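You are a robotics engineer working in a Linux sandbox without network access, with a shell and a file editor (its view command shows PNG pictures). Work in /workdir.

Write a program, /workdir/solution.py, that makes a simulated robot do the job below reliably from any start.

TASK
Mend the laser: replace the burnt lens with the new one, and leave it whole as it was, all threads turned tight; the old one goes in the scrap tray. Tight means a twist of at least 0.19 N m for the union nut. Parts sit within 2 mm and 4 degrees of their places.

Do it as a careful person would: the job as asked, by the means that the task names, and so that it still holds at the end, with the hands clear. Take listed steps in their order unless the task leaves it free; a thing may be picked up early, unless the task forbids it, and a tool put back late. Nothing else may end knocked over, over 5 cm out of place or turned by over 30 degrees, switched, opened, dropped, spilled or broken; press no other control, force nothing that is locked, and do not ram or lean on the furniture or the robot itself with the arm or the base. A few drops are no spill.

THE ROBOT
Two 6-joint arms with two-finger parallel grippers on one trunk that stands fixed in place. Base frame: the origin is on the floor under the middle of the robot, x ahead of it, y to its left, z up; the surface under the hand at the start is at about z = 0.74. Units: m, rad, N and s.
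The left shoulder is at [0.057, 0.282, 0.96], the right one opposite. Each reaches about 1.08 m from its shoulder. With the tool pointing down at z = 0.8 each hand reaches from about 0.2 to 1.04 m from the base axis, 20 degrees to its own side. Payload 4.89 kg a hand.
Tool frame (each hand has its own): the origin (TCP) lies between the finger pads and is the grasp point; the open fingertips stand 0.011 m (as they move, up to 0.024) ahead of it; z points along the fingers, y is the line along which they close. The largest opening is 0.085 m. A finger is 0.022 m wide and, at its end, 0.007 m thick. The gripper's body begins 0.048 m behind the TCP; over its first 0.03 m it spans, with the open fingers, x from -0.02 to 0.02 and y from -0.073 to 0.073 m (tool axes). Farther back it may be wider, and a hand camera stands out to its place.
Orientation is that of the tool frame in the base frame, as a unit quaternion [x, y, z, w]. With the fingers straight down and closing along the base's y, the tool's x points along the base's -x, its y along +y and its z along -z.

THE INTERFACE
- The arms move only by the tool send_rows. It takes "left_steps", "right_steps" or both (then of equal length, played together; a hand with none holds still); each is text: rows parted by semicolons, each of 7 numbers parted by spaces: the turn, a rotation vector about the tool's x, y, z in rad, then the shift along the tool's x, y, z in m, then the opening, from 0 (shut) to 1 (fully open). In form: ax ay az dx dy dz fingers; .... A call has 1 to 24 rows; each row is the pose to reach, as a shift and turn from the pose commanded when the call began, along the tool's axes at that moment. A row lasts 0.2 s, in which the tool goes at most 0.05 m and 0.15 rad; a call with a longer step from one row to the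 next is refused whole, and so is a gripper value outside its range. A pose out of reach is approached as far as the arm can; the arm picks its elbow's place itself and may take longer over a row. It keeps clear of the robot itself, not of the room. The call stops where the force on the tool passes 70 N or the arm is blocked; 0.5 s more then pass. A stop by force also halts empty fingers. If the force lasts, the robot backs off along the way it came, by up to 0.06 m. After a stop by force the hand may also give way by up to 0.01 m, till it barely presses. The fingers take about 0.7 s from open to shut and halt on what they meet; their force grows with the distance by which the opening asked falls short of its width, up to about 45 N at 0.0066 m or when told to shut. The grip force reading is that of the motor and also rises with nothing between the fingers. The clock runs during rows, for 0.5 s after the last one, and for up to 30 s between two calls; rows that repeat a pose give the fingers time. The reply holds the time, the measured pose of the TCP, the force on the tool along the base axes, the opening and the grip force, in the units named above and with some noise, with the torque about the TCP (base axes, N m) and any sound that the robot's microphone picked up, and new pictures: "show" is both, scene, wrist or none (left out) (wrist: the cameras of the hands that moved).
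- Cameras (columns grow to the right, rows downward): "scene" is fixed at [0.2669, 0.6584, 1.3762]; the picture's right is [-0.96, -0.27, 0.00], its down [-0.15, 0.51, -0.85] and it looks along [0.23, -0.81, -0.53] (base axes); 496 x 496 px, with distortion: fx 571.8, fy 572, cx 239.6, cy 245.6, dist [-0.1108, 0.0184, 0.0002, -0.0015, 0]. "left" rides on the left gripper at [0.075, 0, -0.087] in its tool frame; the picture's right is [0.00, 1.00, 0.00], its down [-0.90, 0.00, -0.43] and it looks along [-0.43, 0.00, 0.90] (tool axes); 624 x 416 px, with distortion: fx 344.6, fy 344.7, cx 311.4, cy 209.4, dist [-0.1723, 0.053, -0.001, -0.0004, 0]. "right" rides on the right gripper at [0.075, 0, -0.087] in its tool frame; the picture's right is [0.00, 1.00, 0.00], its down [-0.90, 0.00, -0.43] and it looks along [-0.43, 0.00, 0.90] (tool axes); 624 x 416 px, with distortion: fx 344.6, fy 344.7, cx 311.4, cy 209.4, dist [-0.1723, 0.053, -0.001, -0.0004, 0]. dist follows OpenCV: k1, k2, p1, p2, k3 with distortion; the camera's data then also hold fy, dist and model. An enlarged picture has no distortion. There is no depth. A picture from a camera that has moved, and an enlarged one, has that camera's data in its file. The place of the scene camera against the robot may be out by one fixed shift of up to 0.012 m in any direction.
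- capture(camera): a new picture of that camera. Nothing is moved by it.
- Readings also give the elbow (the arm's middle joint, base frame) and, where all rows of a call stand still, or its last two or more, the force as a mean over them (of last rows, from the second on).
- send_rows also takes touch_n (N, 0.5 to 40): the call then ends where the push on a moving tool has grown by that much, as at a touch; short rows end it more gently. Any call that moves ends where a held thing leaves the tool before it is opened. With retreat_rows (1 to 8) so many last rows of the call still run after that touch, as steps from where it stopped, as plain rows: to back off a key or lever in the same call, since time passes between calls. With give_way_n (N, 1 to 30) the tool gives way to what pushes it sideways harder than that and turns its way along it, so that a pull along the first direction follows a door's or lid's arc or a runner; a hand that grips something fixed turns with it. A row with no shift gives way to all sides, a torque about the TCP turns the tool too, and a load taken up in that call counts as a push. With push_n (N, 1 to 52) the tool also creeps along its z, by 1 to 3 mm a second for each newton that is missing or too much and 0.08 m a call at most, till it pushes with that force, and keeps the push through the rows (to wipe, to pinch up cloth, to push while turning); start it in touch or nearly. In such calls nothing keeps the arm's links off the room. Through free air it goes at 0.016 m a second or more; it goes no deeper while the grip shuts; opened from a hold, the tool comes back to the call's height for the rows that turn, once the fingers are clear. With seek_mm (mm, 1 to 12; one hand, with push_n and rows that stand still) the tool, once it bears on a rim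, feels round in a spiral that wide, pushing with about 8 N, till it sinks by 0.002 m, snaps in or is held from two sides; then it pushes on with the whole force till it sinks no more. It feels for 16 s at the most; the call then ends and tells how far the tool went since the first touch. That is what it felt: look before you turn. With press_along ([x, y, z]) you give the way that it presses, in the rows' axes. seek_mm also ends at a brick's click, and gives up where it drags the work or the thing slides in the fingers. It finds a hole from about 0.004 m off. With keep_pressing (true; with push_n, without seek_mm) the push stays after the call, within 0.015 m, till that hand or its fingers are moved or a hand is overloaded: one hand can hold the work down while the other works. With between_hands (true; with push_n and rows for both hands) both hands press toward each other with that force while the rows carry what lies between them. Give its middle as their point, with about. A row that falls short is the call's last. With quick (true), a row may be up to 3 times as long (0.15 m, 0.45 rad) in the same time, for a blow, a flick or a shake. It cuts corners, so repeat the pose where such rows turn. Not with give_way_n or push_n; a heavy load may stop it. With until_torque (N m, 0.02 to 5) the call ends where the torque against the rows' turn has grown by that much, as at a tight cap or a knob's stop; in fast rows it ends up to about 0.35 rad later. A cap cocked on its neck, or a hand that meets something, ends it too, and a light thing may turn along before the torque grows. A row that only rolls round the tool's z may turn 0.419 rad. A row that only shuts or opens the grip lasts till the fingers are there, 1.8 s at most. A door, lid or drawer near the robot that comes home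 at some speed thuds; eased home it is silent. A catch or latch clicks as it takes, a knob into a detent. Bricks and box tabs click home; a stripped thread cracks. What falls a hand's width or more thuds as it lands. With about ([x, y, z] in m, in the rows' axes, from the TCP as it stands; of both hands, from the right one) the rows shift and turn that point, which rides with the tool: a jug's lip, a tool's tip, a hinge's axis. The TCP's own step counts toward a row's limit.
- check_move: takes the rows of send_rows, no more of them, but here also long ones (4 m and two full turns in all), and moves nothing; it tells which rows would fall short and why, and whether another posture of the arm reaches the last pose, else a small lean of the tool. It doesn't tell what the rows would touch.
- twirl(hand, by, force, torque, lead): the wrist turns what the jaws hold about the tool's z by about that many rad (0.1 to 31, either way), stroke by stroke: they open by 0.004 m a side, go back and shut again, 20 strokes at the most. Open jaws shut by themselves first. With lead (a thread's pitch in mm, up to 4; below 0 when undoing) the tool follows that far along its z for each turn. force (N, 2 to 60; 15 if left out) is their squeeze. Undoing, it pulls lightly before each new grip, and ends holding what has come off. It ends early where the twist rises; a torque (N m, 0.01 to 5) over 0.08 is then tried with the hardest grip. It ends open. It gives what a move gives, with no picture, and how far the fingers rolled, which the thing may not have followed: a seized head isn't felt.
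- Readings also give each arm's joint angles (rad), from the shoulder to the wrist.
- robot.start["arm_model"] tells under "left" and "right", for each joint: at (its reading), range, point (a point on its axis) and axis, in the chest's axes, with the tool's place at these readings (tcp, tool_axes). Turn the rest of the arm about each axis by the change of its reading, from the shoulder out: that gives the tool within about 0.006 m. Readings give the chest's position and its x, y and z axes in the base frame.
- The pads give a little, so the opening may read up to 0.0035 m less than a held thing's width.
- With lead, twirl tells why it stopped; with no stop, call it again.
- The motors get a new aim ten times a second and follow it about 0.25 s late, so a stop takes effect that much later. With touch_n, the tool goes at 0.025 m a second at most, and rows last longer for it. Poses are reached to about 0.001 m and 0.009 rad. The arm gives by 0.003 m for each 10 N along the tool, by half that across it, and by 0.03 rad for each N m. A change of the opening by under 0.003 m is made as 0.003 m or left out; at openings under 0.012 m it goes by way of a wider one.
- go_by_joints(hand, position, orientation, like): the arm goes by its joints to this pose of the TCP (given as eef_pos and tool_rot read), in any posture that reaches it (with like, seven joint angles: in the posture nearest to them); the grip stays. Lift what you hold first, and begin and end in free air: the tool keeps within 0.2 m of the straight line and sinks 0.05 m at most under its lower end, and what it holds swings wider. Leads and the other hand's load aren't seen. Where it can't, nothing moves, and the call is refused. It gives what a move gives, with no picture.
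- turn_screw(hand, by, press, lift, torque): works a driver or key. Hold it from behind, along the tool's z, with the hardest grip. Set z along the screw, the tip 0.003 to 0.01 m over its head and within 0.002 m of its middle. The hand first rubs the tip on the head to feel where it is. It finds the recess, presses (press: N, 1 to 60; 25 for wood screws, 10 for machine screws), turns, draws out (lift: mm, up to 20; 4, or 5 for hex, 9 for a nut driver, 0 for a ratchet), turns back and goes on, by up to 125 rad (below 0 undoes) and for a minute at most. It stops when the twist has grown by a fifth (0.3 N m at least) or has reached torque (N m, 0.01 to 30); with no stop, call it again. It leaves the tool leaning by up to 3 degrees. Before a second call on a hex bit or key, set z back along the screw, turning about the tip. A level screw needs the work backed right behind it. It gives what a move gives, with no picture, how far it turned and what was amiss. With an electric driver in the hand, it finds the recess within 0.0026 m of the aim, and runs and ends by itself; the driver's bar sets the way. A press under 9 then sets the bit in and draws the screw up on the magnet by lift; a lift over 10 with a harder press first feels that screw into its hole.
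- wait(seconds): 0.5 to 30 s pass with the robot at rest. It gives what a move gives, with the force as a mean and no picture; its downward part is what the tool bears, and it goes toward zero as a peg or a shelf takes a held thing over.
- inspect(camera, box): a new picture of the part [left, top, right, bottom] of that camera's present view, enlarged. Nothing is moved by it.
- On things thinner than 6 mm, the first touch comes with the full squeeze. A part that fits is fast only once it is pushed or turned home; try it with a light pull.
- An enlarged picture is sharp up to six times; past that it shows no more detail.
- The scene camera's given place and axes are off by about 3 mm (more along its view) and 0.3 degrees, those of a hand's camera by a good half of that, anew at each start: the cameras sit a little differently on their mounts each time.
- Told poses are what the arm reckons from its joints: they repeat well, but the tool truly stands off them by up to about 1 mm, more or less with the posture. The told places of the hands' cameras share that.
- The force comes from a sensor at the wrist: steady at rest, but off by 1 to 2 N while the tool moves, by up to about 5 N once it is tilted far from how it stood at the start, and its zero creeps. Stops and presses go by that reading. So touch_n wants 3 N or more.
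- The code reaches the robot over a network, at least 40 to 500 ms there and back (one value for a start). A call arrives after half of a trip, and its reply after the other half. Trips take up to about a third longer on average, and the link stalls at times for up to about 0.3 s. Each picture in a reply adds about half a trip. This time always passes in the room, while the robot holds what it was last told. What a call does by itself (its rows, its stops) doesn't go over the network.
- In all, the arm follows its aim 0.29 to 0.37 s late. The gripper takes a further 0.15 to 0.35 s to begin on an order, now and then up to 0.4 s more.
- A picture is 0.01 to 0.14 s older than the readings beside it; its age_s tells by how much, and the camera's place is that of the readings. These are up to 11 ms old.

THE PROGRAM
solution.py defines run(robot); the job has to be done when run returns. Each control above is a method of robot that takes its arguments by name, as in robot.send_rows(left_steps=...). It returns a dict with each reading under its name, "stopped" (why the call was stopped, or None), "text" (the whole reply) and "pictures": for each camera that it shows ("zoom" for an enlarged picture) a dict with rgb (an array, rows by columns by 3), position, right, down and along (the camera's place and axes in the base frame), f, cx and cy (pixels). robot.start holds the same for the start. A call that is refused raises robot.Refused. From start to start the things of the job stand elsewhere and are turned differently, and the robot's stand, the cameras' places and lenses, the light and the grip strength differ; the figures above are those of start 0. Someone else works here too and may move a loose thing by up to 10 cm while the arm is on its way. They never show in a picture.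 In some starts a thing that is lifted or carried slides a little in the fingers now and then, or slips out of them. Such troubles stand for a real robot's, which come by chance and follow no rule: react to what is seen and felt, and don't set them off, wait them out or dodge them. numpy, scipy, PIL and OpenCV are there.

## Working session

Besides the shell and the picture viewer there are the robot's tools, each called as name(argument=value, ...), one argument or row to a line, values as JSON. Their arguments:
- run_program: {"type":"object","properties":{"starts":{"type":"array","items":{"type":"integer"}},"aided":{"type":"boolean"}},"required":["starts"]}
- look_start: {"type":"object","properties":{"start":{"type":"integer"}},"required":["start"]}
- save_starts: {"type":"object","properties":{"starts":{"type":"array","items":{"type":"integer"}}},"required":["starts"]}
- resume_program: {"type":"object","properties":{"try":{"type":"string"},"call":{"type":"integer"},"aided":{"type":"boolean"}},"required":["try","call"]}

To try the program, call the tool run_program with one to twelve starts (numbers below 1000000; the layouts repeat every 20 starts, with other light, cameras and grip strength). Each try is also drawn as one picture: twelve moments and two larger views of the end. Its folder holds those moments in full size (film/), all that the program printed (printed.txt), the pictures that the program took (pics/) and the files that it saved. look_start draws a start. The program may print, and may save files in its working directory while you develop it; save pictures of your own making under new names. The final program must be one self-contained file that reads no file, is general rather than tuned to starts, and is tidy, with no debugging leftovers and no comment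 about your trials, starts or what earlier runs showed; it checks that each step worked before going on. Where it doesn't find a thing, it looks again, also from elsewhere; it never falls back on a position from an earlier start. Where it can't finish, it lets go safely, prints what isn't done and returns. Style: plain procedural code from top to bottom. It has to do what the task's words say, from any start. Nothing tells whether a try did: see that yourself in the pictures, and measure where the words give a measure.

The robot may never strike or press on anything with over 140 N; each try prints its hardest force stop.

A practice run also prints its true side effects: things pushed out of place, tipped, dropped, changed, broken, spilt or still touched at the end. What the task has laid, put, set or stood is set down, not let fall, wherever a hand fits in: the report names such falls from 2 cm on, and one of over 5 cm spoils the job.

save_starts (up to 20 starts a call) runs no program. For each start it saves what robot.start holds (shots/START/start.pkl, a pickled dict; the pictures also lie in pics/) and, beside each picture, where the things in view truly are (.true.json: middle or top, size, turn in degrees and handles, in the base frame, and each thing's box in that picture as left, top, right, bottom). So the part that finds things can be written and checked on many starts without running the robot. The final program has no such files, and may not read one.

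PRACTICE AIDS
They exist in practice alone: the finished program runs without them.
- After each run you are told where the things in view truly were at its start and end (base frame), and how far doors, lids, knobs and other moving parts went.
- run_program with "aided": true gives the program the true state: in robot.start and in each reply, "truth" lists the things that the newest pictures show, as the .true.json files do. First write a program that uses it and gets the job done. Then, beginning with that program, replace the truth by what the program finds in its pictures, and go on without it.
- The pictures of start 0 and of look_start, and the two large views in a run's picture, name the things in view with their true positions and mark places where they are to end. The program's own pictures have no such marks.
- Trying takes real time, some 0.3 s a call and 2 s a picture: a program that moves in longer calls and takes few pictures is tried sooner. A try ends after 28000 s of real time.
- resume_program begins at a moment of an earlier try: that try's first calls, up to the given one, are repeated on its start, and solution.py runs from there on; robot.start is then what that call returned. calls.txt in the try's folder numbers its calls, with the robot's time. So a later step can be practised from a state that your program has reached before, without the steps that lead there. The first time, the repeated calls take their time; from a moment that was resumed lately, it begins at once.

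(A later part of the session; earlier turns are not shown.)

```bash
cd /workdir && wc -l main.py && cat main.py | sed -n 1,420p
```

```text
801 main.py
"""Replace the burnt lens of a laser head, with the right arm and its camera.

The union nut is unscrewed and parked, the rings and cones above the lens are lifted off as one stack and parked,
the burnt lens is set down in the scrap tray, and the head is built up again on the new lens and tightened.
"""
from types import SimpleNamespace

import cv2
import numpy as np
from scipy.ndimage import distance_transform_edt, gaussian_filter, gaussian_filter1d
from scipy.spatial.transform import Rotation

MM = 0.001
EAST, NORTH, UP = np.eye(3)
FULL_OPENING = 0.085
CELL = 0.005
TRIES = 5

PITCH = 0.0015
THREAD_LENGTH = 0.0045
STROKE_YAWS = (-1.5, 1.64)
TIGHT = 0.4

TRAY_HALF = np.array([0.06, 0.05])
TRAY_HEIGHT = 0.025
TRAY_FLOOR = 0.004

# The parts are solids of revolution. seat is the foot's height over the table when fitted, and hold the TCP's height
# over the foot. profile and rims are (radius, height) in mm; patches are rings (radius, height, colour, wanted).
LENS = dict(radius=0.022, height=0.016, seat=0.075, hold=0.0245,
            profile=[(22, 0), (22, 12), (14, 12), (14, 16)],
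            rims=[(22, 0.4), (22, 11.3), (13.9, 16), (10.9, 15.8)])
PARTS = {
    'new lens': dict(LENS, patches=[(18, 12, 'red', True), (6, 16, 'pale', True), (31, 8, 'red', False)]),
    'burnt lens': dict(LENS, patches=[(18, 12, 'red', True), (6, 16, 'pale', False), (6, 16, 'red', False),
                                      (31, 8, 'red', False)]),
    'stack': dict(radius=0.022, height=0.066, seat=0.087, hold=0.0245,
                  profile=[(22, 0), (22, 42), (18, 42), (7, 66)],
                  rims=[(22, 0), (22, 10.2), (22, 21), (22, 32.3), (21.7, 42), (18, 42), (7, 66), (3.5, 66)],
                  patches=[(19, 42, 'copper', True), (10, 56, 'copper', True), (29, 42, 'copper', False)]),
    'nut': dict(radius=0.029, height=0.071, seat=0.064, hold=0.058,
                profile=[(29, 0), (29, 69), (27, 71)],
                rims=[(29, 0.5), (29, 69), (27.1, 71.1), (18.8, 71.1)],
                patches=[(26, 71, 'dark', True), (21, 71, 'dark', True), (26, 35, 'dark', True),
                         (38, 55, 'dark', False)]),
}
WHOLE_HEAD = dict(radius=0.029, height=0.089, seat=0.064,
                  profile=[(29, 0), (29, 69), (27, 71), (16, 71), (7, 89)],
                  rims=[(29, 69), (27.1, 71.1), (18.8, 71.1), (7, 89), (3.5, 89)],
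                  patches=[(25, 71, 'dark', True), (14, 74, 'copper', True), (8, 84, 'copper', True)])


class Slipped(Exception):
    """The part is not, or no longer, in the fingers."""


class Stuck(Exception):
    """The job cannot go on."""


# ---------------------------------------------------------------- pictures

def ramp(value, zero, one):
    return np.clip((value - zero) / (one - zero), 0, 1)


def colour_maps(rgb):
    """How much each pixel looks like each material. The table's wood is the reference for brightness and cast."""
    image = cv2.GaussianBlur(rgb.astype(np.float32) / 255, (0, 0), 0.8)
    hue, sat, val = cv2.split(cv2.cvtColor(image, cv2.COLOR_RGB2HSV))
    woody = (hue > 12) & (hue < 60) & (sat > 0.2) & (sat < 0.6) & (val > 0.25)
    usual = np.float32([0.7, 0.56, 0.4])
    reference = np.median(image[woody], axis=0) if woody.mean() > 0.03 else usual
    glaring_wood = (val > 0.97) & (hue > 20) & (hue < 65) & (sat > 0.1) & (sat < 0.45)
    hue, sat, val = cv2.split(cv2.cvtColor(image * (usual / reference), cv2.COLOR_RGB2HSV))
    hue = (hue + 90) % 360 - 90
    lit = ramp(val, 0.1, 0.18)
    wood = ramp(hue, 20, 25) * ramp(hue, 46, 41) * ramp(sat, 0.24, 0.3) * ramp(sat, 0.64, 0.57) * ramp(val, 0.3, 0.38)
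    return {'wood': np.maximum(wood, glaring_wood),
            'red': ramp(hue, -25, -15) * ramp(hue, 15, 10) * ramp(sat, 0.2, 0.35) * lit,
            'copper': ramp(hue, 9, 14) * ramp(hue, 32, 27) * ramp(sat, 0.48, 0.58) * lit,
            'yellow': ramp(hue, 34, 39) * ramp(hue, 75, 65) * ramp(sat, 0.55, 0.66) * lit,
            'dark': ramp(val, 0.42, 0.3) * ramp(sat * val, 0.17, 0.11),
            'pale': ramp(sat, 0.34, 0.24) * ramp(val, 0.36, 0.5) * ~glaring_wood}


def project(pic, points):
    offset = points - pic['position']
    depth = np.maximum(offset @ pic['along'], 1e-3)
    x, y = offset @ pic['right'] / depth, offset @ pic['down'] / depth
    k1, k2, p1, p2, k3 = pic['dist']
    r2 = np.minimum(x * x + y * y, 3)
    k = 1 + r2 * (k1 + r2 * (k2 + r2 * k3))
    u = x * k + 2 * p1 * x * y + p2 * (r2 + 2 * x * x)
    v = y * k + 2 * p2 * x * y + p1 * (r2 + 2 * y * y)
    return np.stack([pic['f'] * u + pic['cx'], pic['fy'] * v + pic['cy']], -1)


def sample(image, pixels):
    grid = pixels.reshape(-1, pixels.shape[-2], 2).astype(np.float32)
    return cv2.remap(image, grid, None, cv2.INTER_LINEAR).reshape(pixels.shape[:-1] + image.shape[2:])


def circle(radius, height, count=16):
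    angle = np.linspace(0, 2 * np.pi, count, endpoint=False)
    return np.stack([radius * np.cos(angle), radius * np.sin(angle), np.full(count, height)], 1)


def grid_round(centre, half, step):
    """A square of level points round a point, as rows x columns x 3."""
    line = np.arange(-round(half / step), round(half / step) + 1) * step
    return centre + line[:, None, None] * EAST + line[None, :, None] * NORTH


def take_picture(job):
    """A picture from the hand, with its colour maps and the mask of what the fingers and their load leave open."""
    pic = dict(job.robot.capture(camera='right')['pictures']['right'])
    for key in ('position', 'right', 'down', 'along'):
        pic[key] = np.array(pic[key], float)
    pic['position'] += job.turn.apply(job.camera_error)
    pic.update(colour_maps(pic['rgb']))
    half = job.width / 2 - 0.004
    (left, top), (right, _) = project(pic, job.position + job.turn.apply([[0.016, -half, 0.024], [0.016, half, 0.024]]))
    pic['open'] = np.ones(pic['rgb'].shape[:2], np.float32)
    pic['open'][int(top):, :int(left)] = pic['open'][int(top):, int(right):] = 0
    if job.held:
        part = PARTS[job.held]
        foot = job.position + job.turn.apply(job.held_foot)
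        ends = [foot + circle(part['radius'] + 0.004, height) for height in (-0.004, part['height'])]
        cv2.fillConvexPoly(pic['open'], cv2.convexHull(project(pic, np.vstack(ends)).astype(np.int32)), 0)
    if job.wood is not None and pic['position'][2] > job.table + 0.2:
        note_free_wood(job, pic)
    return pic


def match(pic, patches, places):
    """For each place, how well the picture shows the wanted colours on patches of points round it (0 to 1)."""
    score = np.ones(len(places))
    for points, colour, wanted in patches:
        alive = np.flatnonzero(score > 0.05)[:32000]
        score[score <= 0.05] = 0
        if len(alive):
            pixels = project(pic, places[alive, None] + points)
            seen = sample(pic['open'], pixels)
            share = (sample(pic[colour], pixels) * seen).sum(1) / np.maximum(seen.sum(1), 0.6 * len(points))
            score[alive] *= share if wanted else 1 - share
    return score


def ring_patches(part):
    return [(circle(radius * MM, height * MM), colour, wanted) for radius, height, colour, wanted in part['patches']]


def visible_rims(pic, part, foot, axis):
    """Points on the rims of a part, their pixels, and which of them the part itself does not hide."""
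    frame = Rotation.align_vectors([axis], [UP])[0].as_matrix()
    local = np.array([circle(radius * MM, height * MM, 96) for radius, height in part['rims']])
    sight = (pic['position'] - foot) @ frame - local
    sight /= np.linalg.norm(sight, axis=-1, keepdims=True)
    ray = local[:, :, None] + sight[:, :, None] * np.geomspace(0.002, 0.1, 16)[:, None]
    radii, heights = np.array(part['profile']).T * MM
    hidden = np.hypot(ray[..., 0], ray[..., 1]) < np.interp(ray[..., 2], heights, radii, 0, 0) - 0.0002
    points = foot + local @ frame.T
    pixels = project(pic, points)
    framed = ((pixels > 2) & (pixels < np.array(pic['rgb'].shape[1::-1]) - 3)).all(-1)
    return points, pixels, framed & ~hidden.any(-1)


def fit_rims(pics, part, foot, axis, shifts, turns=()):
    """Shift and turn a part, within the given spans, till its rims lie on edges in the pictures.

    Returns its foot, its axis and how well the rims and edges agree.
    """
    moves = np.array([[*shift, 0, 0, 0] for shift in shifts] + [[0, 0, 0, *turn] for turn in turns])
    images = [np.sqrt(pic['rgb'].astype(np.float32) + 6) for pic in pics]
    across = np.arange(-48, 48.1, 0.5)
    middle_height = np.mean(part['rims'], 0)[1] * MM
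    random = np.random.default_rng(0)
    spread = np.eye(len(moves)) / 2
    for blur in (3.0, 2.2, 1.4, 1.0, 0.6, 0.6):
        middle = foot + middle_height * axis
        edges, slopes = [], []
        for pic, image in zip(pics, images):
            points, pixels, seen = visible_rims(pic, part, foot, axis)
            normal = (np.roll(pixels, 1, 1) - np.roll(pixels, -1, 1))[..., ::-1] * [1, -1]
            normal /= np.linalg.norm(normal, axis=-1, keepdims=True) + 1e-9
            strips = sample(image, pixels[:, :, None] + normal[:, :, None] * across[:, None])
            change = gaussian_filter(strips, (0, 1, 1.6, 0), (0, 0, 1, 0), mode='wrap')
            edges.append(np.linalg.norm(change, axis=-1)[seen])
            moved = points[seen] + 0.01 * (moves[:, None, :3] + np.cross(moves[:, None, 3:], points[seen] - middle))
            slopes.append(((project(pic, moved) - pixels[seen]) * normal[seen]).sum(-1) / 0.01)
        edge = np.vstack(edges)
        if len(edge) < 40:
            return foot, axis, 0.0
        edge = edge / (edge + 0.1)
        ridge = gaussian_filter1d(edge, blur) - gaussian_filter1d(edge, 6 + 2 * blur)
        tried = random.normal(size=(2000, len(moves))) @ spread
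        column = np.rint((tried @ np.hstack(slopes) - across[0]) * 2).astype(int).clip(0, len(across) - 1)
        agreement = ridge[np.arange(len(ridge)), column].mean(1)
        ranked = tried[np.argsort(-agreement)]
        spread = 1.2 * np.linalg.cholesky(np.cov(ranked[:60].T)).T
        step = ranked[:1 if blur > 1 else 10].mean(0) @ moves
        axis = Rotation.from_rotvec(step[3:]).apply(axis)
        foot = middle + step[:3] - middle_height * axis
    return foot, axis, agreement.max()


# ---------------------------------------------------------------- the arm

def tool_turn(yaw, lean=0.0):
    """Fingers down, the camera on the robot's side at yaw 0; a positive lean tips the fingers away from the camera."""
    return Rotation.from_euler('ZY', [yaw, np.pi - lean])


def note_readings(job, reply):
    job.position = np.array(reply['right_eef_pos'], float)
    job.turn = Rotation.from_quat(reply['right_tool_rot'])
    job.twist = reply['right_wrist_torque'][2]
    job.width = reply['right_width']
    job.pan = reply['right_joint angles'][0]


def set_aim(job, position, turn):
    """Keep track of the commanded pose, which the rows count from. The yaw is unwrapped along the wrist's range."""
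    job.aim, job.aim_turn = position, turn
    x, y, z = turn.as_matrix().T
    job.yaw = job.pan + (np.arctan2(-y[0], y[1]) - job.pan + np.pi) % (2 * np.pi) - np.pi
    job.lean = np.arctan2(-x[2], -z[2])


def send(job, rows, **stops):
    """Play rows of (turn, shift) with the present opening. Returns whether the call was stopped."""
    text = '; '.join(' '.join(f'{value:.5f}' for value in (*row, job.opening / FULL_OPENING)) for row in rows)
    reply = job.robot.send_rows(right_steps=text, **stops)
    note_readings(job, reply)
    if reply['stopped'] or 'out of reach' in reply['text']:
        set_aim(job, job.position, job.turn)
    else:
        set_aim(job, job.aim + job.aim_turn.apply(rows[-1][3:]), job.aim_turn * Rotation.from_rotvec(rows[-1][:3]))
    if job.held and (job.width < 0.03 or 'left the tool' in reply['text']):
        raise Slipped
    return bool(reply['stopped'])


def move(job, target, yaw=None, lean=None, step=0.04, **stops):
    """Go straight to a pose. Returns whether something stopped the hand on the way."""
    goal = np.array([*target, job.yaw if yaw is None else yaw, job.lean if lean is None else lean])
    count = np.inf
    while count > 24:
        start = np.array([*job.aim, job.yaw, job.lean])
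        count = int(max(np.linalg.norm((goal - start)[:3]) / step, np.linalg.norm((goal - start)[3:]) / 0.13)) + 1
        back = job.aim_turn.inv()
        rows = [[*(back * tool_turn(*pose[3:])).as_rotvec(), *back.apply(pose[:3] - job.aim)]
                for pose in np.linspace(start, goal, count + 1)[1:25]]
        if send(job, rows, **stops):
            return True
    # Single readings scatter, so the tracked pose is only drawn a little toward each.
    error = (job.aim_turn.inv() * job.turn).as_rotvec()
    set_aim(job, job.aim + 0.25 * (job.position - job.aim), job.aim_turn * Rotation.from_rotvec(0.25 * error))
    return False


def travel(job, target, yaw, lean=0.0):
    """Rise over everything that stands near the head, go across, and come down to the target."""
    hang = -job.turn.apply(job.held_foot)[2] if job.held else 0.025
    tops = [job.head_top] + [foot[2] + PARTS[name]['height'] for name, foot in job.loose.items()]
    height = max(max(tops) + 0.012 + hang, min(target[2], job.aim[2]))
    legs = [(target, yaw, lean)]
    if target[2] < height - 0.002:
        legs.insert(0, ([*target[:2], height], yaw, lean))
    if job.aim[2] < height - 0.002:
        legs.insert(0, ([*job.aim[:2], height], None, None))
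    for leg in legs:
        if move(job, *leg, step=0.025 if job.held else 0.04):
            raise Stuck('the arm met something on its way')


def set_fingers(job, opening):
    job.opening = opening
    send(job, [np.zeros(6)] * 2)


def roll(job, angle, rise=0.0, step=0.4, **stops):
    """Roll the tool about its own axis, anticlockwise seen from above. Returns whether the call was stopped."""
    count = min(int(abs(angle) / step) + 1, 24)
    return send(job, [np.array([0, 0, -angle, 0, 0, -rise]) * (row + 1) / count for row in range(count)], **stops)


def spare_reach(job, position, yaw=0.0, lean=0.0):
    """How much farther out the arm could take the tool from this pose."""
    wrist = position - tool_turn(yaw, lean).apply([0, 0, 0.242]) - job.shoulder
    longest = np.hypot(np.sqrt(max(0.817 ** 2 - wrist[2] ** 2, 0)) + 0.1, 0.133)
    return longest - np.hypot(*wrist[:2])


def within_reach(job, position, yaw=0.0, lean=0.0):
    """The position itself, or the nearest one toward the shoulder that the arm reaches with some to spare."""
    outward = (position - job.shoulder) * [1, 1, 0]
    return position - outward / np.linalg.norm(outward) * max(0.015 - spare_reach(job, position, yaw, lean), 0)


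def park_left_arm(robot):
    position = np.array(robot.start['left_eef_pos'], float)
    way = np.array([min(position[0], 0.45), max(position[1], 0.5), max(position[2], 1.12)]) - position
    shift = Rotation.from_quat(robot.start['left_tool_rot']).inv().apply(way)
    count = min(int(np.linalg.norm(way) / 0.04) + 1, 24)
    rows = [' '.join(f'{value:.4f}' for value in (0, 0, 0, *shift * (row + 1) / count, 1)) for row in range(count)]
    robot.send_rows(left_steps='; '.join(rows))


# ---------------------------------------------------------------- room on the table

def standing_things(job):
    """Name, foot, radius and height of the head and of the parts that stand loose."""
    things = [(name, foot, PARTS[name]['radius'], PARTS[name]['height']) for name, foot in job.loose.items()]
    return things + [('head', job.head, 0.031, job.head_top - job.table)]


def note_free_wood(job, pic):
    """Bring the map of bare table up to date wherever this picture shows the table."""
    pixels = project(pic, job.cells)
    seen = sample(pic['open'], pixels) > 0.99
    sight = (pic['position'] - job.cells) / (pic['position'][2] - job.table)
    for _, foot, radius, height in standing_things(job):
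        for level in np.linspace(0.01, height, 8):
            seen &= np.linalg.norm((job.cells + level * sight - foot)[..., :2], axis=-1) > radius + 0.006
    wood = cv2.morphologyEx(pic['wood'], cv2.MORPH_OPEN, np.ones((7, 7), np.uint8))
    job.wood[seen] = sample(wood, pixels)[seen] > 0.3


def height_map(job, without=None):
    """How high things may stand over each cell. What is not known is taken to rise steeply from its outline."""
    height = np.where(job.wood, 0, np.minimum(0.005 + 1.5 * CELL * distance_transform_edt(~job.wood), 0.3))
    if job.tray is not None:
        centre, yaw = job.tray
        local = Rotation.from_euler('z', -yaw).apply((job.cells - centre).reshape(-1, 3))
        outside = (np.abs(local[:, :2]) - TRAY_HALF).max(1).reshape(height.shape)
        height[outside < 0.015] = np.minimum(height[outside < 0.015], TRAY_HEIGHT)
        height[outside < 0] = TRAY_HEIGHT
        height[outside < -0.008] = 0
    for name, foot, radius, top in standing_things(job):
        distance = np.linalg.norm((job.cells - foot)[..., :2], axis=-1)
        if name == without:
            height[distance < radius + 0.008] = 0
        else:
            height[distance < radius] = foot[2] + top - job.table
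    return height


def clearance(job, height, position, yaws, lean, opening):
    """For each yaw, the gap between the hand and the things on the table."""
    half = opening / 2
    finger = [(0.006, half + 0.003, 0.016, 0.005), (-0.006, half + 0.003, 0.016, 0.005),
              (0, half + 0.009, -0.004, 0.012), (0, half + 0.016, -0.03, 0.016), (0, 0.05, -0.065, 0.02)]
    balls = np.array([(x, side * y, z, radius) for x, y, z, radius in finger for side in (-1, 1)]
                     + [(0, 0, -0.09, 0.042), (0, 0, -0.16, 0.05), (0.075, 0, -0.087, 0.03), (0.045, 0, -0.1, 0.02)])
    near = (height > 0) & (np.linalg.norm((job.cells - position)[..., :2], axis=-1) < 0.17)
    columns, tops = job.cells[near][:, :2], job.table + height[near]
    gaps = []
    for yaw in yaws:
        centres = position + tool_turn(yaw, lean).apply(balls[:, :3])
        beside = np.linalg.norm(centres[:, None, :2] - columns, axis=-1)
        above = np.maximum(centres[:, 2:] - tops, 0)
        gaps.append((np.hypot(beside, above) - balls[:, 3:]).min(initial=0.1))
    return np.array(gaps)


def best_yaw(job, height, position, opening, lean=0.0):
    """The yaw that gives the hand most room at a position, and that room."""
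    yaws = np.arange(-1.8, 3.0, 0.15)
    gaps = np.minimum(clearance(job, height, position, yaws, lean, opening), 0.025)
    best = np.argmax(gaps - 0.0015 * np.abs(yaws) - 0.0005 * np.abs(yaws - job.yaw))
    return yaws[best], gaps[best]


def parking_place(job, part):
    """A place on bare table near the head with room for a part and for the hand."""
    height = height_map(job)
    room = CELL * distance_transform_edt((height == 0) & job.wood)
    merit = np.minimum(room, 0.07) - 0.1 * np.linalg.norm(job.cells - job.head, axis=-1)
    merit[room < part['radius'] + 0.01] = -np.inf
    choices = []
    for index in np.argsort(-merit[::3, ::3].ravel())[:40]:
        foot, worth = job.cells[::3, ::3].reshape(-1, 3)[index], merit[::3, ::3].ravel()[index]
        if np.isfinite(worth) and spare_reach(job, foot + 0.25 * UP) > 0.03 and len(choices) < 8:
            gap = best_yaw(job, height, foot + part['hold'] * UP, 2 * part['radius'] + 0.018)[1]
            choices.append((worth + gap, index, foot))
    if not choices:
        raise Stuck('there is no free place on the table to park a part')
    return max(choices)[2]


# ---------------------------------------------------------------- finding things

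def find_head(job):
    """Search the table from above for the black nut round the copper cone, and confirm it from straight over it."""
    patches = ring_patches(WHOLE_HEAD)
    move(job, [*job.aim[:2], max(job.aim[2], 1.1)])
    for view in ([0.5, 0], [0.68, 0], [0.35, 0], [0.55, -0.25], [0.5, 0.2]):
        move(job, [*view, 1.12], 0.0, 0.0)
        places = grid_round(np.array([*view, job.table + WHOLE_HEAD['seat']]), 0.33, 0.004).reshape(-1, 3)
        score = match(take_picture(job), patches, places)
        if score.max() < 0.3:
            continue
        foot = places[score.argmax()]
        move(job, within_reach(job, np.array([*foot[:2], 1.06])), 0.0, 0.0)
        pic = take_picture(job)
        places = grid_round(foot, 0.04, 0.002).reshape(-1, 3)
        score = match(pic, patches, places)
        foot, _, agreement = fit_rims([pic], WHOLE_HEAD, places[score.argmax()], UP, [0.004 * EAST, 0.004 * NORTH])
        if score.max() > 0.5 and agreement > 0.06:
            return np.array([*foot[:2], job.table])
    raise Stuck('the laser head was not found')


def measure_head(job):
    """Fix the head's axis, the table's height and the camera's mounting error. Returns the pictures taken."""
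    job.cells = grid_round(job.head, 0.35, CELL)
    job.wood = np.zeros(job.cells.shape[:2], bool)
    seat = WHOLE_HEAD['seat'] * UP
```

```bash
cd /workdir && sed -n 420,900p main.py
```

```text
    seat = WHOLE_HEAD['seat'] * UP
    pics, feet, terms = [], [], []
    for yaw in (0.0, 1.5, 3.0, STROKE_YAWS[0]):
        travel(job, job.head + 0.22 * UP, yaw)
        pics.append(take_picture(job))
        feet.append(fit_rims(pics[-1:], WHOLE_HEAD, job.head + seat, UP, [0.005 * EAST, 0.005 * NORTH])[0][:2])
        terms.append(np.hstack([np.eye(2), job.turn.as_matrix()[:2, :2]]))
    # The mounting error turns with the hand and the head does not.
    job.head[:2] = np.linalg.lstsq(np.vstack(terms), np.hstack(feet), rcond=None)[0][:2]

    top = job.head + seat + (PARTS['nut']['height'] + 0.022) * UP
    set_fingers(job, 0.041)
    move(job, top + 0.012 * UP, STROKE_YAWS[0], 0.0)
    if not move(job, top - 0.012 * UP, step=0.001, touch_n=4):
        raise Stuck('the nut was not felt where it was seen')
    rise = job.position[2] - top[2]
    job.table += rise
    job.head_top += rise
    job.head[2] = job.cells[..., 2] = job.table
    move(job, job.aim + 0.006 * UP)

    set_fingers(job, FULL_OPENING)
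    move(job, job.head + seat + PARTS['nut']['hold'] * UP, step=0.005, touch_n=5)
    foot = fit_rims([take_picture(job)], PARTS['nut'], job.head + seat, UP, 0.005 * np.eye(3))[0]
    job.camera_error = job.turn.inv().apply(job.head + seat - foot)
    return pics


def spot_part(job, pic, name):
    """The foot of a part that stands upright on the table in this picture, or None."""
    part = PARTS[name]
    places = grid_round(job.head, 0.35, 0.004).reshape(-1, 3)
    for other, foot, radius, _ in standing_things(job):
        if other != name:
            places = places[np.linalg.norm((places - foot)[:, :2], axis=1) > radius + 0.012]
    off_paper = (circle(part['radius'] + 0.012, 0), 'pale', False)
    score = match(pic, ring_patches(part) + [off_paper], places)
    for _ in range(3):
        if score.max() < 0.3:
            break
        guess = places[score.argmax()]
        foot, _, agreement = fit_rims([pic], part, guess, UP, [0.006 * EAST, 0.006 * NORTH])
        if agreement > 0.08:
            return foot
        score[np.linalg.norm(places - guess, axis=1) < 0.015] = 0
    return None


def spot_tray(job, pic):
    """The centre and the yaw of the scrap tray in this picture, or None."""
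    edge = np.array([(side, along) for side in (-1, 1) for along in np.linspace(-1, 1, 7)])
    outline = np.vstack([edge, edge[:, ::-1]])

    def best(places, yaws, margin):
        found = []
        for yaw in yaws:
            rings = [Rotation.from_euler('z', yaw).apply(np.c_[outline * half, np.full(len(outline), TRAY_HEIGHT)])
                     for half in (TRAY_HALF / 2, TRAY_HALF - margin, TRAY_HALF + margin)]
            score = match(pic, [(ring, 'yellow', wanted) for ring, wanted in zip(rings, (True, True, False))], places)
            found.append((score.max(), yaw, places[score > score.max() - 0.02].mean(0)))
        return max(found)

    score, yaw, centre = best(grid_round(job.head, 0.35, 0.01).reshape(-1, 3), np.arange(0, np.pi, 0.26), 0.012)
    if score < 0.55:
        return None
    _, yaw, centre = best(grid_round(centre, 0.016, 0.002).reshape(-1, 3), yaw + np.linspace(-0.3, 0.3, 13), 0.004)
    return centre, yaw


def search_views(job):
    """Poses from which the whole work area round the head is seen."""
    views = [(0, 0, 0.0), (-0.1, -0.1, 0.0), (-0.1, 0.1, 0.0), (0, 0.1, 1.5), (0, -0.1, -1.5), (0, 0, 3.0)]
    return [(within_reach(job, job.head + [x, y, 0.31]), yaw) for x, y, yaw in views]


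def locate_part(job, name):
    """Find a loose part, first where it was last seen. Leaves the hand over it and returns its foot."""
    part = PARTS[name]
    views = search_views(job)
    for _ in range(15):
        aim = job.loose.get(name)
        if aim is not None:
            yaw = best_yaw(job, height_map(job, name), aim + part['hold'] * UP, 2 * part['radius'] + 0.018)[0]
            travel(job, within_reach(job, np.array([*aim[:2], job.table + 0.2])), yaw)
        elif views:
            travel(job, *views.pop(0))
        else:
            break
        job.loose.pop(name, None)
        foot = spot_part(job, take_picture(job), name)
        if foot is not None:
            job.loose[name] = foot
            if aim is not None and np.linalg.norm(foot - aim) < 0.01:
                return foot
    raise Stuck(f'the {name} was not found standing on the table')


def locate_tray(job):
    """Find the scrap tray, first where it was last seen, and leave the hand over it."""
    views = search_views(job)
    for _ in range(15):
        aim = job.tray
        if aim is not None:
            travel(job, within_reach(job, aim[0] + 0.01 * EAST + 0.17 * UP), 0.0)
        elif views:
            travel(job, *views.pop(0))
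        else:
            break
        job.tray = spot_tray(job, take_picture(job))
        if aim is not None and job.tray is not None and np.linalg.norm(job.tray[0] - aim[0]) < 0.02:
            return
    raise Stuck('the scrap tray was not found')


def pose_on_head(job, name):
    """Look at the head from two sides. Returns the part's foot and axis if it is there, else None."""
    part = PARTS[name]
    seat = job.head + part['seat'] * UP
    pics = []
    for yaw in (job.yaw, job.yaw + (1.5 if job.yaw < 0.6 else -1.5)):
        travel(job, seat + (part['height'] + 0.045) * UP, yaw)
        pics.append(take_picture(job))
    places = grid_round(seat, 0.012, 0.002).reshape(-1, 3)
    score = np.minimum(*[match(pic, ring_patches(part)[:2], places) for pic in pics])
    if score.max() < 0.4:
        return None
    foot, axis, agreement = fit_rims(pics, part, seat, UP, 0.005 * np.eye(3), [0.06 * EAST, 0.06 * NORTH])
    return (foot, axis) if agreement > 0.08 else None


# ---------------------------------------------------------------- taking and putting

def look_at_load(job):
    """Measure where the held part sits in the fingers. A change of tilt is believed only when it is plain."""
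    part = PARTS[job.held]
    x, y, z = job.turn.as_matrix().T
    pics = [take_picture(job)]
    foot, axis = job.position + job.turn.apply(job.held_foot), job.turn.apply(job.held_axis)
    for span in (0.004, 0.01):
        shifts = [span * x, 0.002 * y, span * z]
        found = fit_rims(pics, part, foot, axis, shifts)
        tilted = fit_rims(pics, part, foot, axis, shifts, [20 * span * y])
        if tilted[2] > found[2] and tilted[1] @ axis < np.cos(0.0006 / part['height']):
            found = tilted
        if found[2] > 0.12:
            job.held_foot = job.turn.inv().apply(found[0] - job.position) * [1, 0, 1]
            job.held_axis = job.turn.inv().apply(found[1])
            return True
    return False


def pose_for(job, foot, yaw):
    """The tool's position, yaw and lean that stand the held part upright on a point."""
    lean = np.arctan2(-job.held_axis[0], -job.held_axis[2])
    return foot - tool_turn(yaw, lean).apply(job.held_foot), yaw, lean


def held_height(job):
    return job.position[2] + job.turn.apply(job.held_foot)[2]


def close_on(job, name, foot):
    """Shut the fingers on an upright part and check that it is between them."""
    set_fingers(job, 0.0)
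    if abs(job.width - 2 * PARTS[name]['radius']) > 0.004:
        raise Slipped
    job.held = name
    job.held_foot = job.turn.inv().apply(foot - job.position) * [1, 0, 1]
    job.held_axis = job.turn.inv().apply(UP)


def reach_down(job, name, foot, yaw):
    """Bring the open fingers down round an upright part, feeling for anything in the way."""
    part = PARTS[name]
    move(job, foot + (part['height'] + 0.028) * UP, yaw, 0.0)
    if move(job, foot + part['hold'] * UP, step=0.005, touch_n=5):
        raise Slipped


def let_go(job):
    """Open the fingers a little and draw them straight up."""
    part = PARTS[job.held] if job.held else PARTS['nut']
    job.held = None
    set_fingers(job, min(max(job.width, 2 * part['radius']) + 0.014, FULL_OPENING))
    move(job, job.aim + part['height'] * UP, step=0.015)


def take_from_table(job, name):
    part = PARTS[name]
    set_fingers(job, FULL_OPENING)
    foot = locate_part(job, name)
    opening = 2 * part['radius'] + 0.018
    yaw = best_yaw(job, height_map(job, name), foot + part['hold'] * UP, opening)[0]
    set_fingers(job, opening)
    travel(job, foot + (part['height'] + 0.035) * UP, yaw)
    foot, _, agreement = fit_rims([take_picture(job)], part, foot, UP, [0.004 * EAST, 0.004 * NORTH])
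    if agreement < 0.1:
        raise Slipped
    reach_down(job, name, foot, yaw)
    close_on(job, name, foot)
    del job.loose[name]


def take_from_head(job, name, foot):
    part = PARTS[name]
    yaw = STROKE_YAWS[0] if name == 'nut' else 0.0
    travel(job, foot + (part['height'] + 0.035) * UP, yaw)
    set_fingers(job, 2 * part['radius'] + 0.018)
    reach_down(job, name, foot, yaw)
    if name == 'nut':
        unscrew(job)
    else:
        close_on(job, name, foot)
    move(job, job.aim + (job.head_top if name == 'nut' else foot[2] + 0.004) * UP
         + (0.012 - held_height(job)) * UP, step=0.008)


def set_down(job, foot, yaw):
    """Stand the held part on the table or in the tray."""
    name = job.held
    travel(job, *pose_for(job, foot + 0.02 * UP, yaw))
    look_at_load(job)
    move(job, *pose_for(job, foot + 0.006 * UP, yaw))
    move(job, *pose_for(job, foot - 0.012 * UP, yaw), step=0.001, touch_n=4)
    job.loose[name] = np.array([*(job.position + job.turn.apply(job.held_foot))[:2], foot[2]])
    let_go(job)


def seat_on_head(job):
    """Lower the held part onto the head till it bears on its seat. Returns whether it got there."""
    name, part = job.held, PARTS[job.held]
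    depth = job.table + part['seat'] + (THREAD_LENGTH if name == 'nut' else 0)
    yaw = STROKE_YAWS[1] if name == 'nut' else 0.0
    over = np.array([*job.head[:2], job.head_top + 0.008])
    travel(job, *pose_for(job, over, yaw))
    for nudge in [np.zeros(3), np.zeros(3), *circle(0.002, 0, 6)]:
        look_at_load(job)
        move(job, *pose_for(job, over + nudge, yaw))
        for level, step in ((depth + 0.006, 0.004), (depth - 0.005, 0.001)):
            if move(job, *pose_for(job, np.array([*(over + nudge)[:2], level]), yaw), step=step, touch_n=4):
                break
        if held_height(job) < depth + 0.002:
            return True
        over[2] = held_height(job) + 0.005
        move(job, job.aim + 0.005 * UP)
    return False


# ---------------------------------------------------------------- the thread

def comes_free(job):
    """Pull lightly on the nut. If the thread still holds it, go back."""
    before = job.position[2]
    send(job, [[0, 0, 0, 0, 0, -0.002], [0, 0, 0, 0, 0, -0.004], [0, 0, 0, 0, 0, -0.004]])
    if job.position[2] > before + 0.0025:
        return True
    send(job, [[0, 0, 0, 0, 0, 0.004]])
    return False


def unscrew(job):
    """Undo the nut by half turns till it can be lifted, and keep hold of it."""
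    seat = job.head + PARTS['nut']['seat'] * UP
    for stroke in range(14):
        close_on(job, 'nut', seat + min(stroke * PITCH / 2, THREAD_LENGTH) * UP)
        roll(job, np.pi, PITCH / 2)
        if stroke >= 4 and comes_free(job):
            return
        job.held = None
        set_fingers(job, 0.072)
        roll(job, -np.pi)
    raise Stuck('the nut does not come off its thread')


def screw_on(job):
    """Run the nut that rests on its thread down by half turns, then tighten it. Returns the twist reached."""
    foot = job.head + (PARTS['nut']['seat'] + THREAD_LENGTH) * UP
    for _ in range(14):
        job.held = None
        set_fingers(job, 0.072)
        roll(job, STROKE_YAWS[1] - job.yaw)
        move(job, foot + PARTS['nut']['hold'] * UP, STROKE_YAWS[1], 0.0)
        zero = job.twist
        close_on(job, 'nut', foot)
        send(job, [[0, 0, 0, 0, 0, 0.001]])
        if roll(job, -np.pi, -PITCH / 2, step=0.14, until_torque=0.12):
            # The wrist relaxes after a stop, so the last twist is built up in small plain steps and read at rest.
            for _ in range(6):
                if job.twist - zero > TIGHT or roll(job, -0.09, step=0.004, until_torque=TIGHT + 0.05 + zero - job.twist):
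                    break
            for _ in range(20):
                if job.twist - zero > TIGHT:
                    return job.twist - zero
                roll(job, -0.005)
        foot[2] = max(foot[2] - PITCH / 2, job.table + PARTS['nut']['seat'])
    raise Stuck('the nut does not get tight')


# ---------------------------------------------------------------- the steps

def recover(job):
    """After a slip or a missed grip, open the fingers and rise clear."""
    job.held = None
    set_fingers(job, max(job.opening, 0.07))
    move(job, np.array([*job.position[:2], max(job.position[2], job.head_top + 0.04)]), step=0.02)


def take_off(job, name, top_after):
    """Take a part off the head and park it, or set it down in the scrap tray if it is the burnt lens."""
    part = PARTS[name]
    foot = job.head + part['seat'] * UP
    for _ in range(TRIES):
        try:
            if foot is not None:
                take_from_head(job, name, foot)
                job.head_top = job.table + top_after
            elif name == 'burnt lens':
                take_from_table(job, name)
            if name == 'burnt lens':
                locate_tray(job)
                place = within_reach(job, job.tray[0] + 0.03 * UP) + (TRAY_FLOOR - 0.03) * UP
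            else:
                place = parking_place(job, part)
            set_down(job, place, best_yaw(job, height_map(job), place + part['hold'] * UP, job.width + 0.014)[0])
            return
        except Slipped:
            recover(job)
            pose = pose_on_head(job, name)
            foot = pose and pose[0]
            if pose is None and name != 'burnt lens':
                locate_part(job, name)
                return
    raise Stuck(f'the {name} could not be taken off')


def put_on(job, name):
    """Fetch a part from the table and seat it on the head."""
    part = PARTS[name]
    seat = job.head + part['seat'] * UP
    for _ in range(TRIES):
        try:
            take_from_table(job, name)
            if not seat_on_head(job):
                raise Stuck(f'the {name} does not go onto the head')
            if name == 'nut':
                return
            let_go(job)
        except Slipped:
            recover(job)
        pose = pose_on_head(job, name)
        if pose and np.linalg.norm(pose[0] - seat) < 0.002 and pose[1][2] > np.cos(0.05):
            job.head_top = seat[2] + part['height']
            return
    raise Stuck(f'the {name} could not be seated')


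def run(robot):
    job = SimpleNamespace(robot=robot, opening=FULL_OPENING, held=None, held_foot=None, held_axis=None,
                          camera_error=np.zeros(3), table=0.74, head=None, head_top=0.0, tray=None, loose={},
                          cells=None, wood=None, shoulder=np.array(robot.start['chest position']) + [0.06, -0.42, 0])
    note_readings(job, robot.start)
    set_aim(job, job.position, job.turn)
    job.head_top = job.table + WHOLE_HEAD['seat'] + WHOLE_HEAD['height']
    try:
        park_left_arm(robot)
        job.head = find_head(job)
        for pic in measure_head(job):
            job.tray = job.tray or spot_tray(job, pic)
            if 'new lens' not in job.loose and (foot := spot_part(job, pic, 'new lens')) is not None:
                job.loose['new lens'] = foot
        take_off(job, 'nut', PARTS['stack']['seat'] + PARTS['stack']['height'])
        take_off(job, 'stack', LENS['seat'] + LENS['height'])
        take_off(job, 'burnt lens', LENS['seat'] + 0.004)
        put_on(job, 'new lens')
        put_on(job, 'stack')
        put_on(job, 'nut')
        twist = screw_on(job)
        let_go(job)
        move(job, within_reach(job, job.head + [-0.1, 0, 0.3]), 0.0, 0.0)
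        print(f'Done: the new lens is in, the nut is tight ({twist:.2f} N m) and the burnt lens is in the scrap tray.')
    except (Stuck, Slipped) as trouble:
        print(f'Not finished: {trouble}')
```

```bash
cd /workdir && cat dev.py && cat lg.sh && cat summ.py && cat devlib.py
```

```text
"""development wrapper: logs calls, fits and truth; the program itself is main.py"""
import sys, time, pickle, functools, importlib, traceback, numpy as np
sys.path.insert(0,'/workdir')
import main as M
np.set_printoptions(precision=4,suppress=True,linewidth=250)
LOG=[]; S={'n':0,'clock':0,'truth':{},'pics':[], 'depth':0}
def log(*a):
    with open('log.txt','a') as f: f.write('  '*S['depth']+' '.join(str(x) for x in a)+'\n')
NAMES={'union nut':'nut','outer cone':'cone','inner cone':'inner','powder ring':'powder','seal ring':'seal','new lens':'new','burnt lens':'burnt','scrap tray':'tray'}
class Spy:
    Refused=Exception
    def __init__(s,r): s.r=r; s.start=r.start; s.Refused=r.Refused; s.truth(r.start)
    def truth(s,r):
        t=r.get('truth') or []
        if isinstance(t,dict): t=t.get('things',[])
        out=[]
        for o in t:
            if o['name'] in NAMES and 'centre' in o:
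                c=o.get('centre',o.get('top')); v=(round(c[0]*1000),round(c[1]*1000),round(o['foot_top_z'][0]*1000) if 'foot_top_z' in o else c[2],o.get('tilt'))
                if S['truth'].get(o['name'])!=v: out.append('%s%s'%(NAMES[o['name']],v))
                S['truth'][o['name']]=v
        if out: log('TRUTH',*out)
    def __getattr__(s,name):
        fn=getattr(s.r,name)
        def call(**kw):
            r=fn(**kw); S['n']+=1; S['clock']=r.get('clock',0)
            ex=[l for l in r['text'].split('\n') if not l.startswith(('left_','right_','chest','clock')) and 'joints allow' not in l and 'pics/' not in l and l.strip()]
            opts={k:v for k,v in kw.items() if 'steps' not in k}; rows=kw.get('right_steps','')
            if 'right_eef_pos' in r:
                log('#%d t%.1f'%(S['n'],S['clock']),name[:4],opts or '','n%d'%len(rows.split(';')) if rows else '','p',np.round(np.array(r['right_eef_pos'])*1000,1),'F',r['right_ft_force'],'Tz',r['right_wrist_torque'][2],'w',r['right_width'],'g',r['right_grasp_force'],'|'.join(ex)[:230])
            else: log('#%d'%S['n'],name,'|'.join(ex)[:300])
            s.truth(r); return r
        return call
def short(x):
    if isinstance(x,np.ndarray): return str(np.round(x*1000,1)) if x.size<=3 else 'arr'
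    if isinstance(x,(tuple,list)): return '('+', '.join(short(v) for v in x)+')'
    if isinstance(x,dict): return '{}'
    if isinstance(x,(float,np.floating)): return '%.3f'%x
    if hasattr(x,'robot'): return ''
    return str(x)
def trace(name,head=True,after=None):
    if not hasattr(M,name): return
    fn=getattr(M,name)
    @functools.wraps(fn)
    def w(*a,**k):
        if head: log('>>',name,*[short(x) for x in a]); S['depth']+=1
        t=time.process_time()
        try: r=fn(*a,**k)
        except Exception as e:
            if head: S['depth']-=1
            log('!!',name,type(e).__name__,e); raise
        if head: S['depth']-=1
        if r is not None or after or not head: log('<<',name,short(r),after(*a) if after else '','cpu%.1f'%(time.process_time()-t))
        return r
    setattr(M,name,w)
def setup():
    importlib.reload(M)
    for n in ('find_head','locate_part','locate_tray','pose_on_head','take_from_table','take_from_head','set_down','seat_on_head','unscrew','screw_on','recover','take_off','put_on','let_go')+EXTRA: trace(n)
    trace('measure_head',after=lambda j:'head %s table %.4f cam %s'%(short(j.head),j.table,short(j.camera_error)))
    trace('look_at_load',False,after=lambda j:'foot %s tilt %.1f'%(short(j.held_foot),np.degrees(np.arctan2(-j.held_axis[0],-j.held_axis[2]))))
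    for n in ('fit_rims','spot_part','spot_tray','parking_place','best_yaw'): 
        if n!='best_yaw': trace(n,False)
    tp=M.take_picture
    def take(job,*a,**k):
        p=tp(job,*a,**k); S['job']=job; S['pics'].append(dict(n=S['n'],cam=job.camera_error.copy(),truth=dict(S['truth']),held=job.held,position=job.position.copy(),quat=job.turn.as_quat(),width=job.width)); return p
    M.take_picture=take
EXTRA=()
def run(robot):
    setup()
    try: M.run(Spy(robot))
    except Exception: log(traceback.format_exc()); print(traceback.format_exc()[-600:])
    job=S.get('job')
    pickle.dump(dict(pics=S['pics'],job={k:v for k,v in vars(job).items() if k!='robot'} if job else None),open('dump.pkl','wb'))
#!/bin/bash
# lg.sh run from to  (call numbers)
awk -v a=$2 -v b=$3 '{ if (match($0,/#[0-9]+ /)) n=substr($0,RSTART+1,RLENGTH-2)+0; if (n>=a && n<=b) print }' runs/$1/log.txt | sed 's/tray([^)]*None) tray([^)]*)//; s/send //; s/  */ /g; s/(right hand): //; s/, \[ 0. 0. 1000.\]//; s/ cpu[0-9.]*//; s/the force on the tool changed by as much as was asked.*/TOUCH/' | grep -v -e 'TRUTH *$' -e 'capture taken' | cut -c1-${4:-170}
import sys,re,glob,pickle,numpy as np
from devlib import truth0
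np.set_printoptions(precision=1,suppress=True,linewidth=200)
for d in sorted(sum([glob.glob('runs/%s*'%a) for a in sys.argv[1:]],[]),key=lambda d:(d[:8],int(d.split('start')[1]))):
    L=open(d+'/log.txt').read(); s=int(d.split('start')[1]); T=truth0(s)
    m=re.search(r'head \[(.*?)\] table (\S+) cam \[(.*?)\]',L)
    e=np.array(m[1].split(),float)[:2]-np.array(T['union nut']['centre'][:2])*1000 if m and 'union nut' in T else None
    F=np.array([[float(v) for v in f.split(',')] for f in re.findall(r' F \[(.*?)\]',L)])
    q=[float(x) for x in re.findall(r'fit_rims .*, (\d\.\d+)\)',L)]
    loads=re.findall(r'look_at_load (\w+) foot \[(.*?)\] tilt (\S+)',L)
    ev=[re.sub(r' +',' ',l.strip())[:110] for l in L.split('\n') if re.search(r'!!|heard|left the|reach,|Traceback|False|blocked|force on the tool passed',l)]
    print(d[5:],'dhead',e,'z',m and m[2],'cam',m and ' '.join(m[3].split()),'Fmax %.0f'%np.linalg.norm(F,axis=1).max(),'qmin %.2f'%min(q+[1]),'tw',re.findall(r'screw_on (\d\S+)',L),'calls',len(F),'loads',' '.join('%s/%s/%s'%(l[1].split()[0],l[1].split()[2],l[2]) for l in loads))
    for x in ev[:8]: print('      ',x)
import json, glob, pickle, numpy as np, cv2
from PIL import Image
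def load(f):
    d=json.load(open(f[:-4]+'.json')); d={k:(np.array(v,float) if isinstance(v,list) else v) for k,v in d.items()}
    d['rgb']=np.array(Image.open(f).convert('RGB')); d['file']=f; return d
def truth0(s):
    T={}
    for f in glob.glob(f'/workdir/shots/{s%20}/pics/*.true.json'):
        for o in json.load(open(f))['things']: T[o['name']]=o
    return T
def sheet(ims,n,out,scale=1):
    h=max(i.shape[0] for i in ims); w=max(i.shape[1] for i in ims)
    m=np.zeros((-(-len(ims)//n)*h,n*w,3),np.uint8)
    for k,i in enumerate(ims): m[k//n*h:k//n*h+i.shape[0],k%n*w:k%n*w+i.shape[1]]=i
    if scale!=1: m=cv2.resize(m,None,fx=scale,fy=scale,interpolation=cv2.INTER_AREA)
    Image.fromarray(m).save(out)
def toolframe(p):
    a=np.arctan2(.43,.9); 
    x=-np.cos(a)*p['down']-np.sin(a)*p['along']; z=-np.sin(a)*p['down']+np.cos(a)*p['along']; y=p['right']
    return p['position']-.075*x+.087*z,np.stack([x,y,z],1)
def overlay(pic,part,foot,axis,half=None,scale=None,size=380,txt=''):
    import vis
    pts,uv,seen=vis.rims_in_sight(pic,part,foot,axis)
    c=(uv.reshape(-1,2).min(0)+uv.reshape(-1,2).max(0))/2; half=half or np.ptp(uv.reshape(-1,2),axis=0).max()*.6; k=size/2/half
    M=np.array([[k,0,size/2-k*c[0]],[0,k,size/2-k*c[1]]])
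    im=cv2.warpAffine((255*(pic['rgb']/255.)**0.7).astype(np.uint8),M,(size,size),flags=cv2.INTER_CUBIC)
    for q in uv[:,::2][seen[:,::2]]: cv2.circle(im,tuple(np.rint((M@[*q,1])*8).astype(int)),6,(0,255,0),-1,cv2.LINE_AA,3)
    cv2.putText(im,txt,(3,14),0,.45,(0,0,255),1,cv2.LINE_AA)
    return im
```

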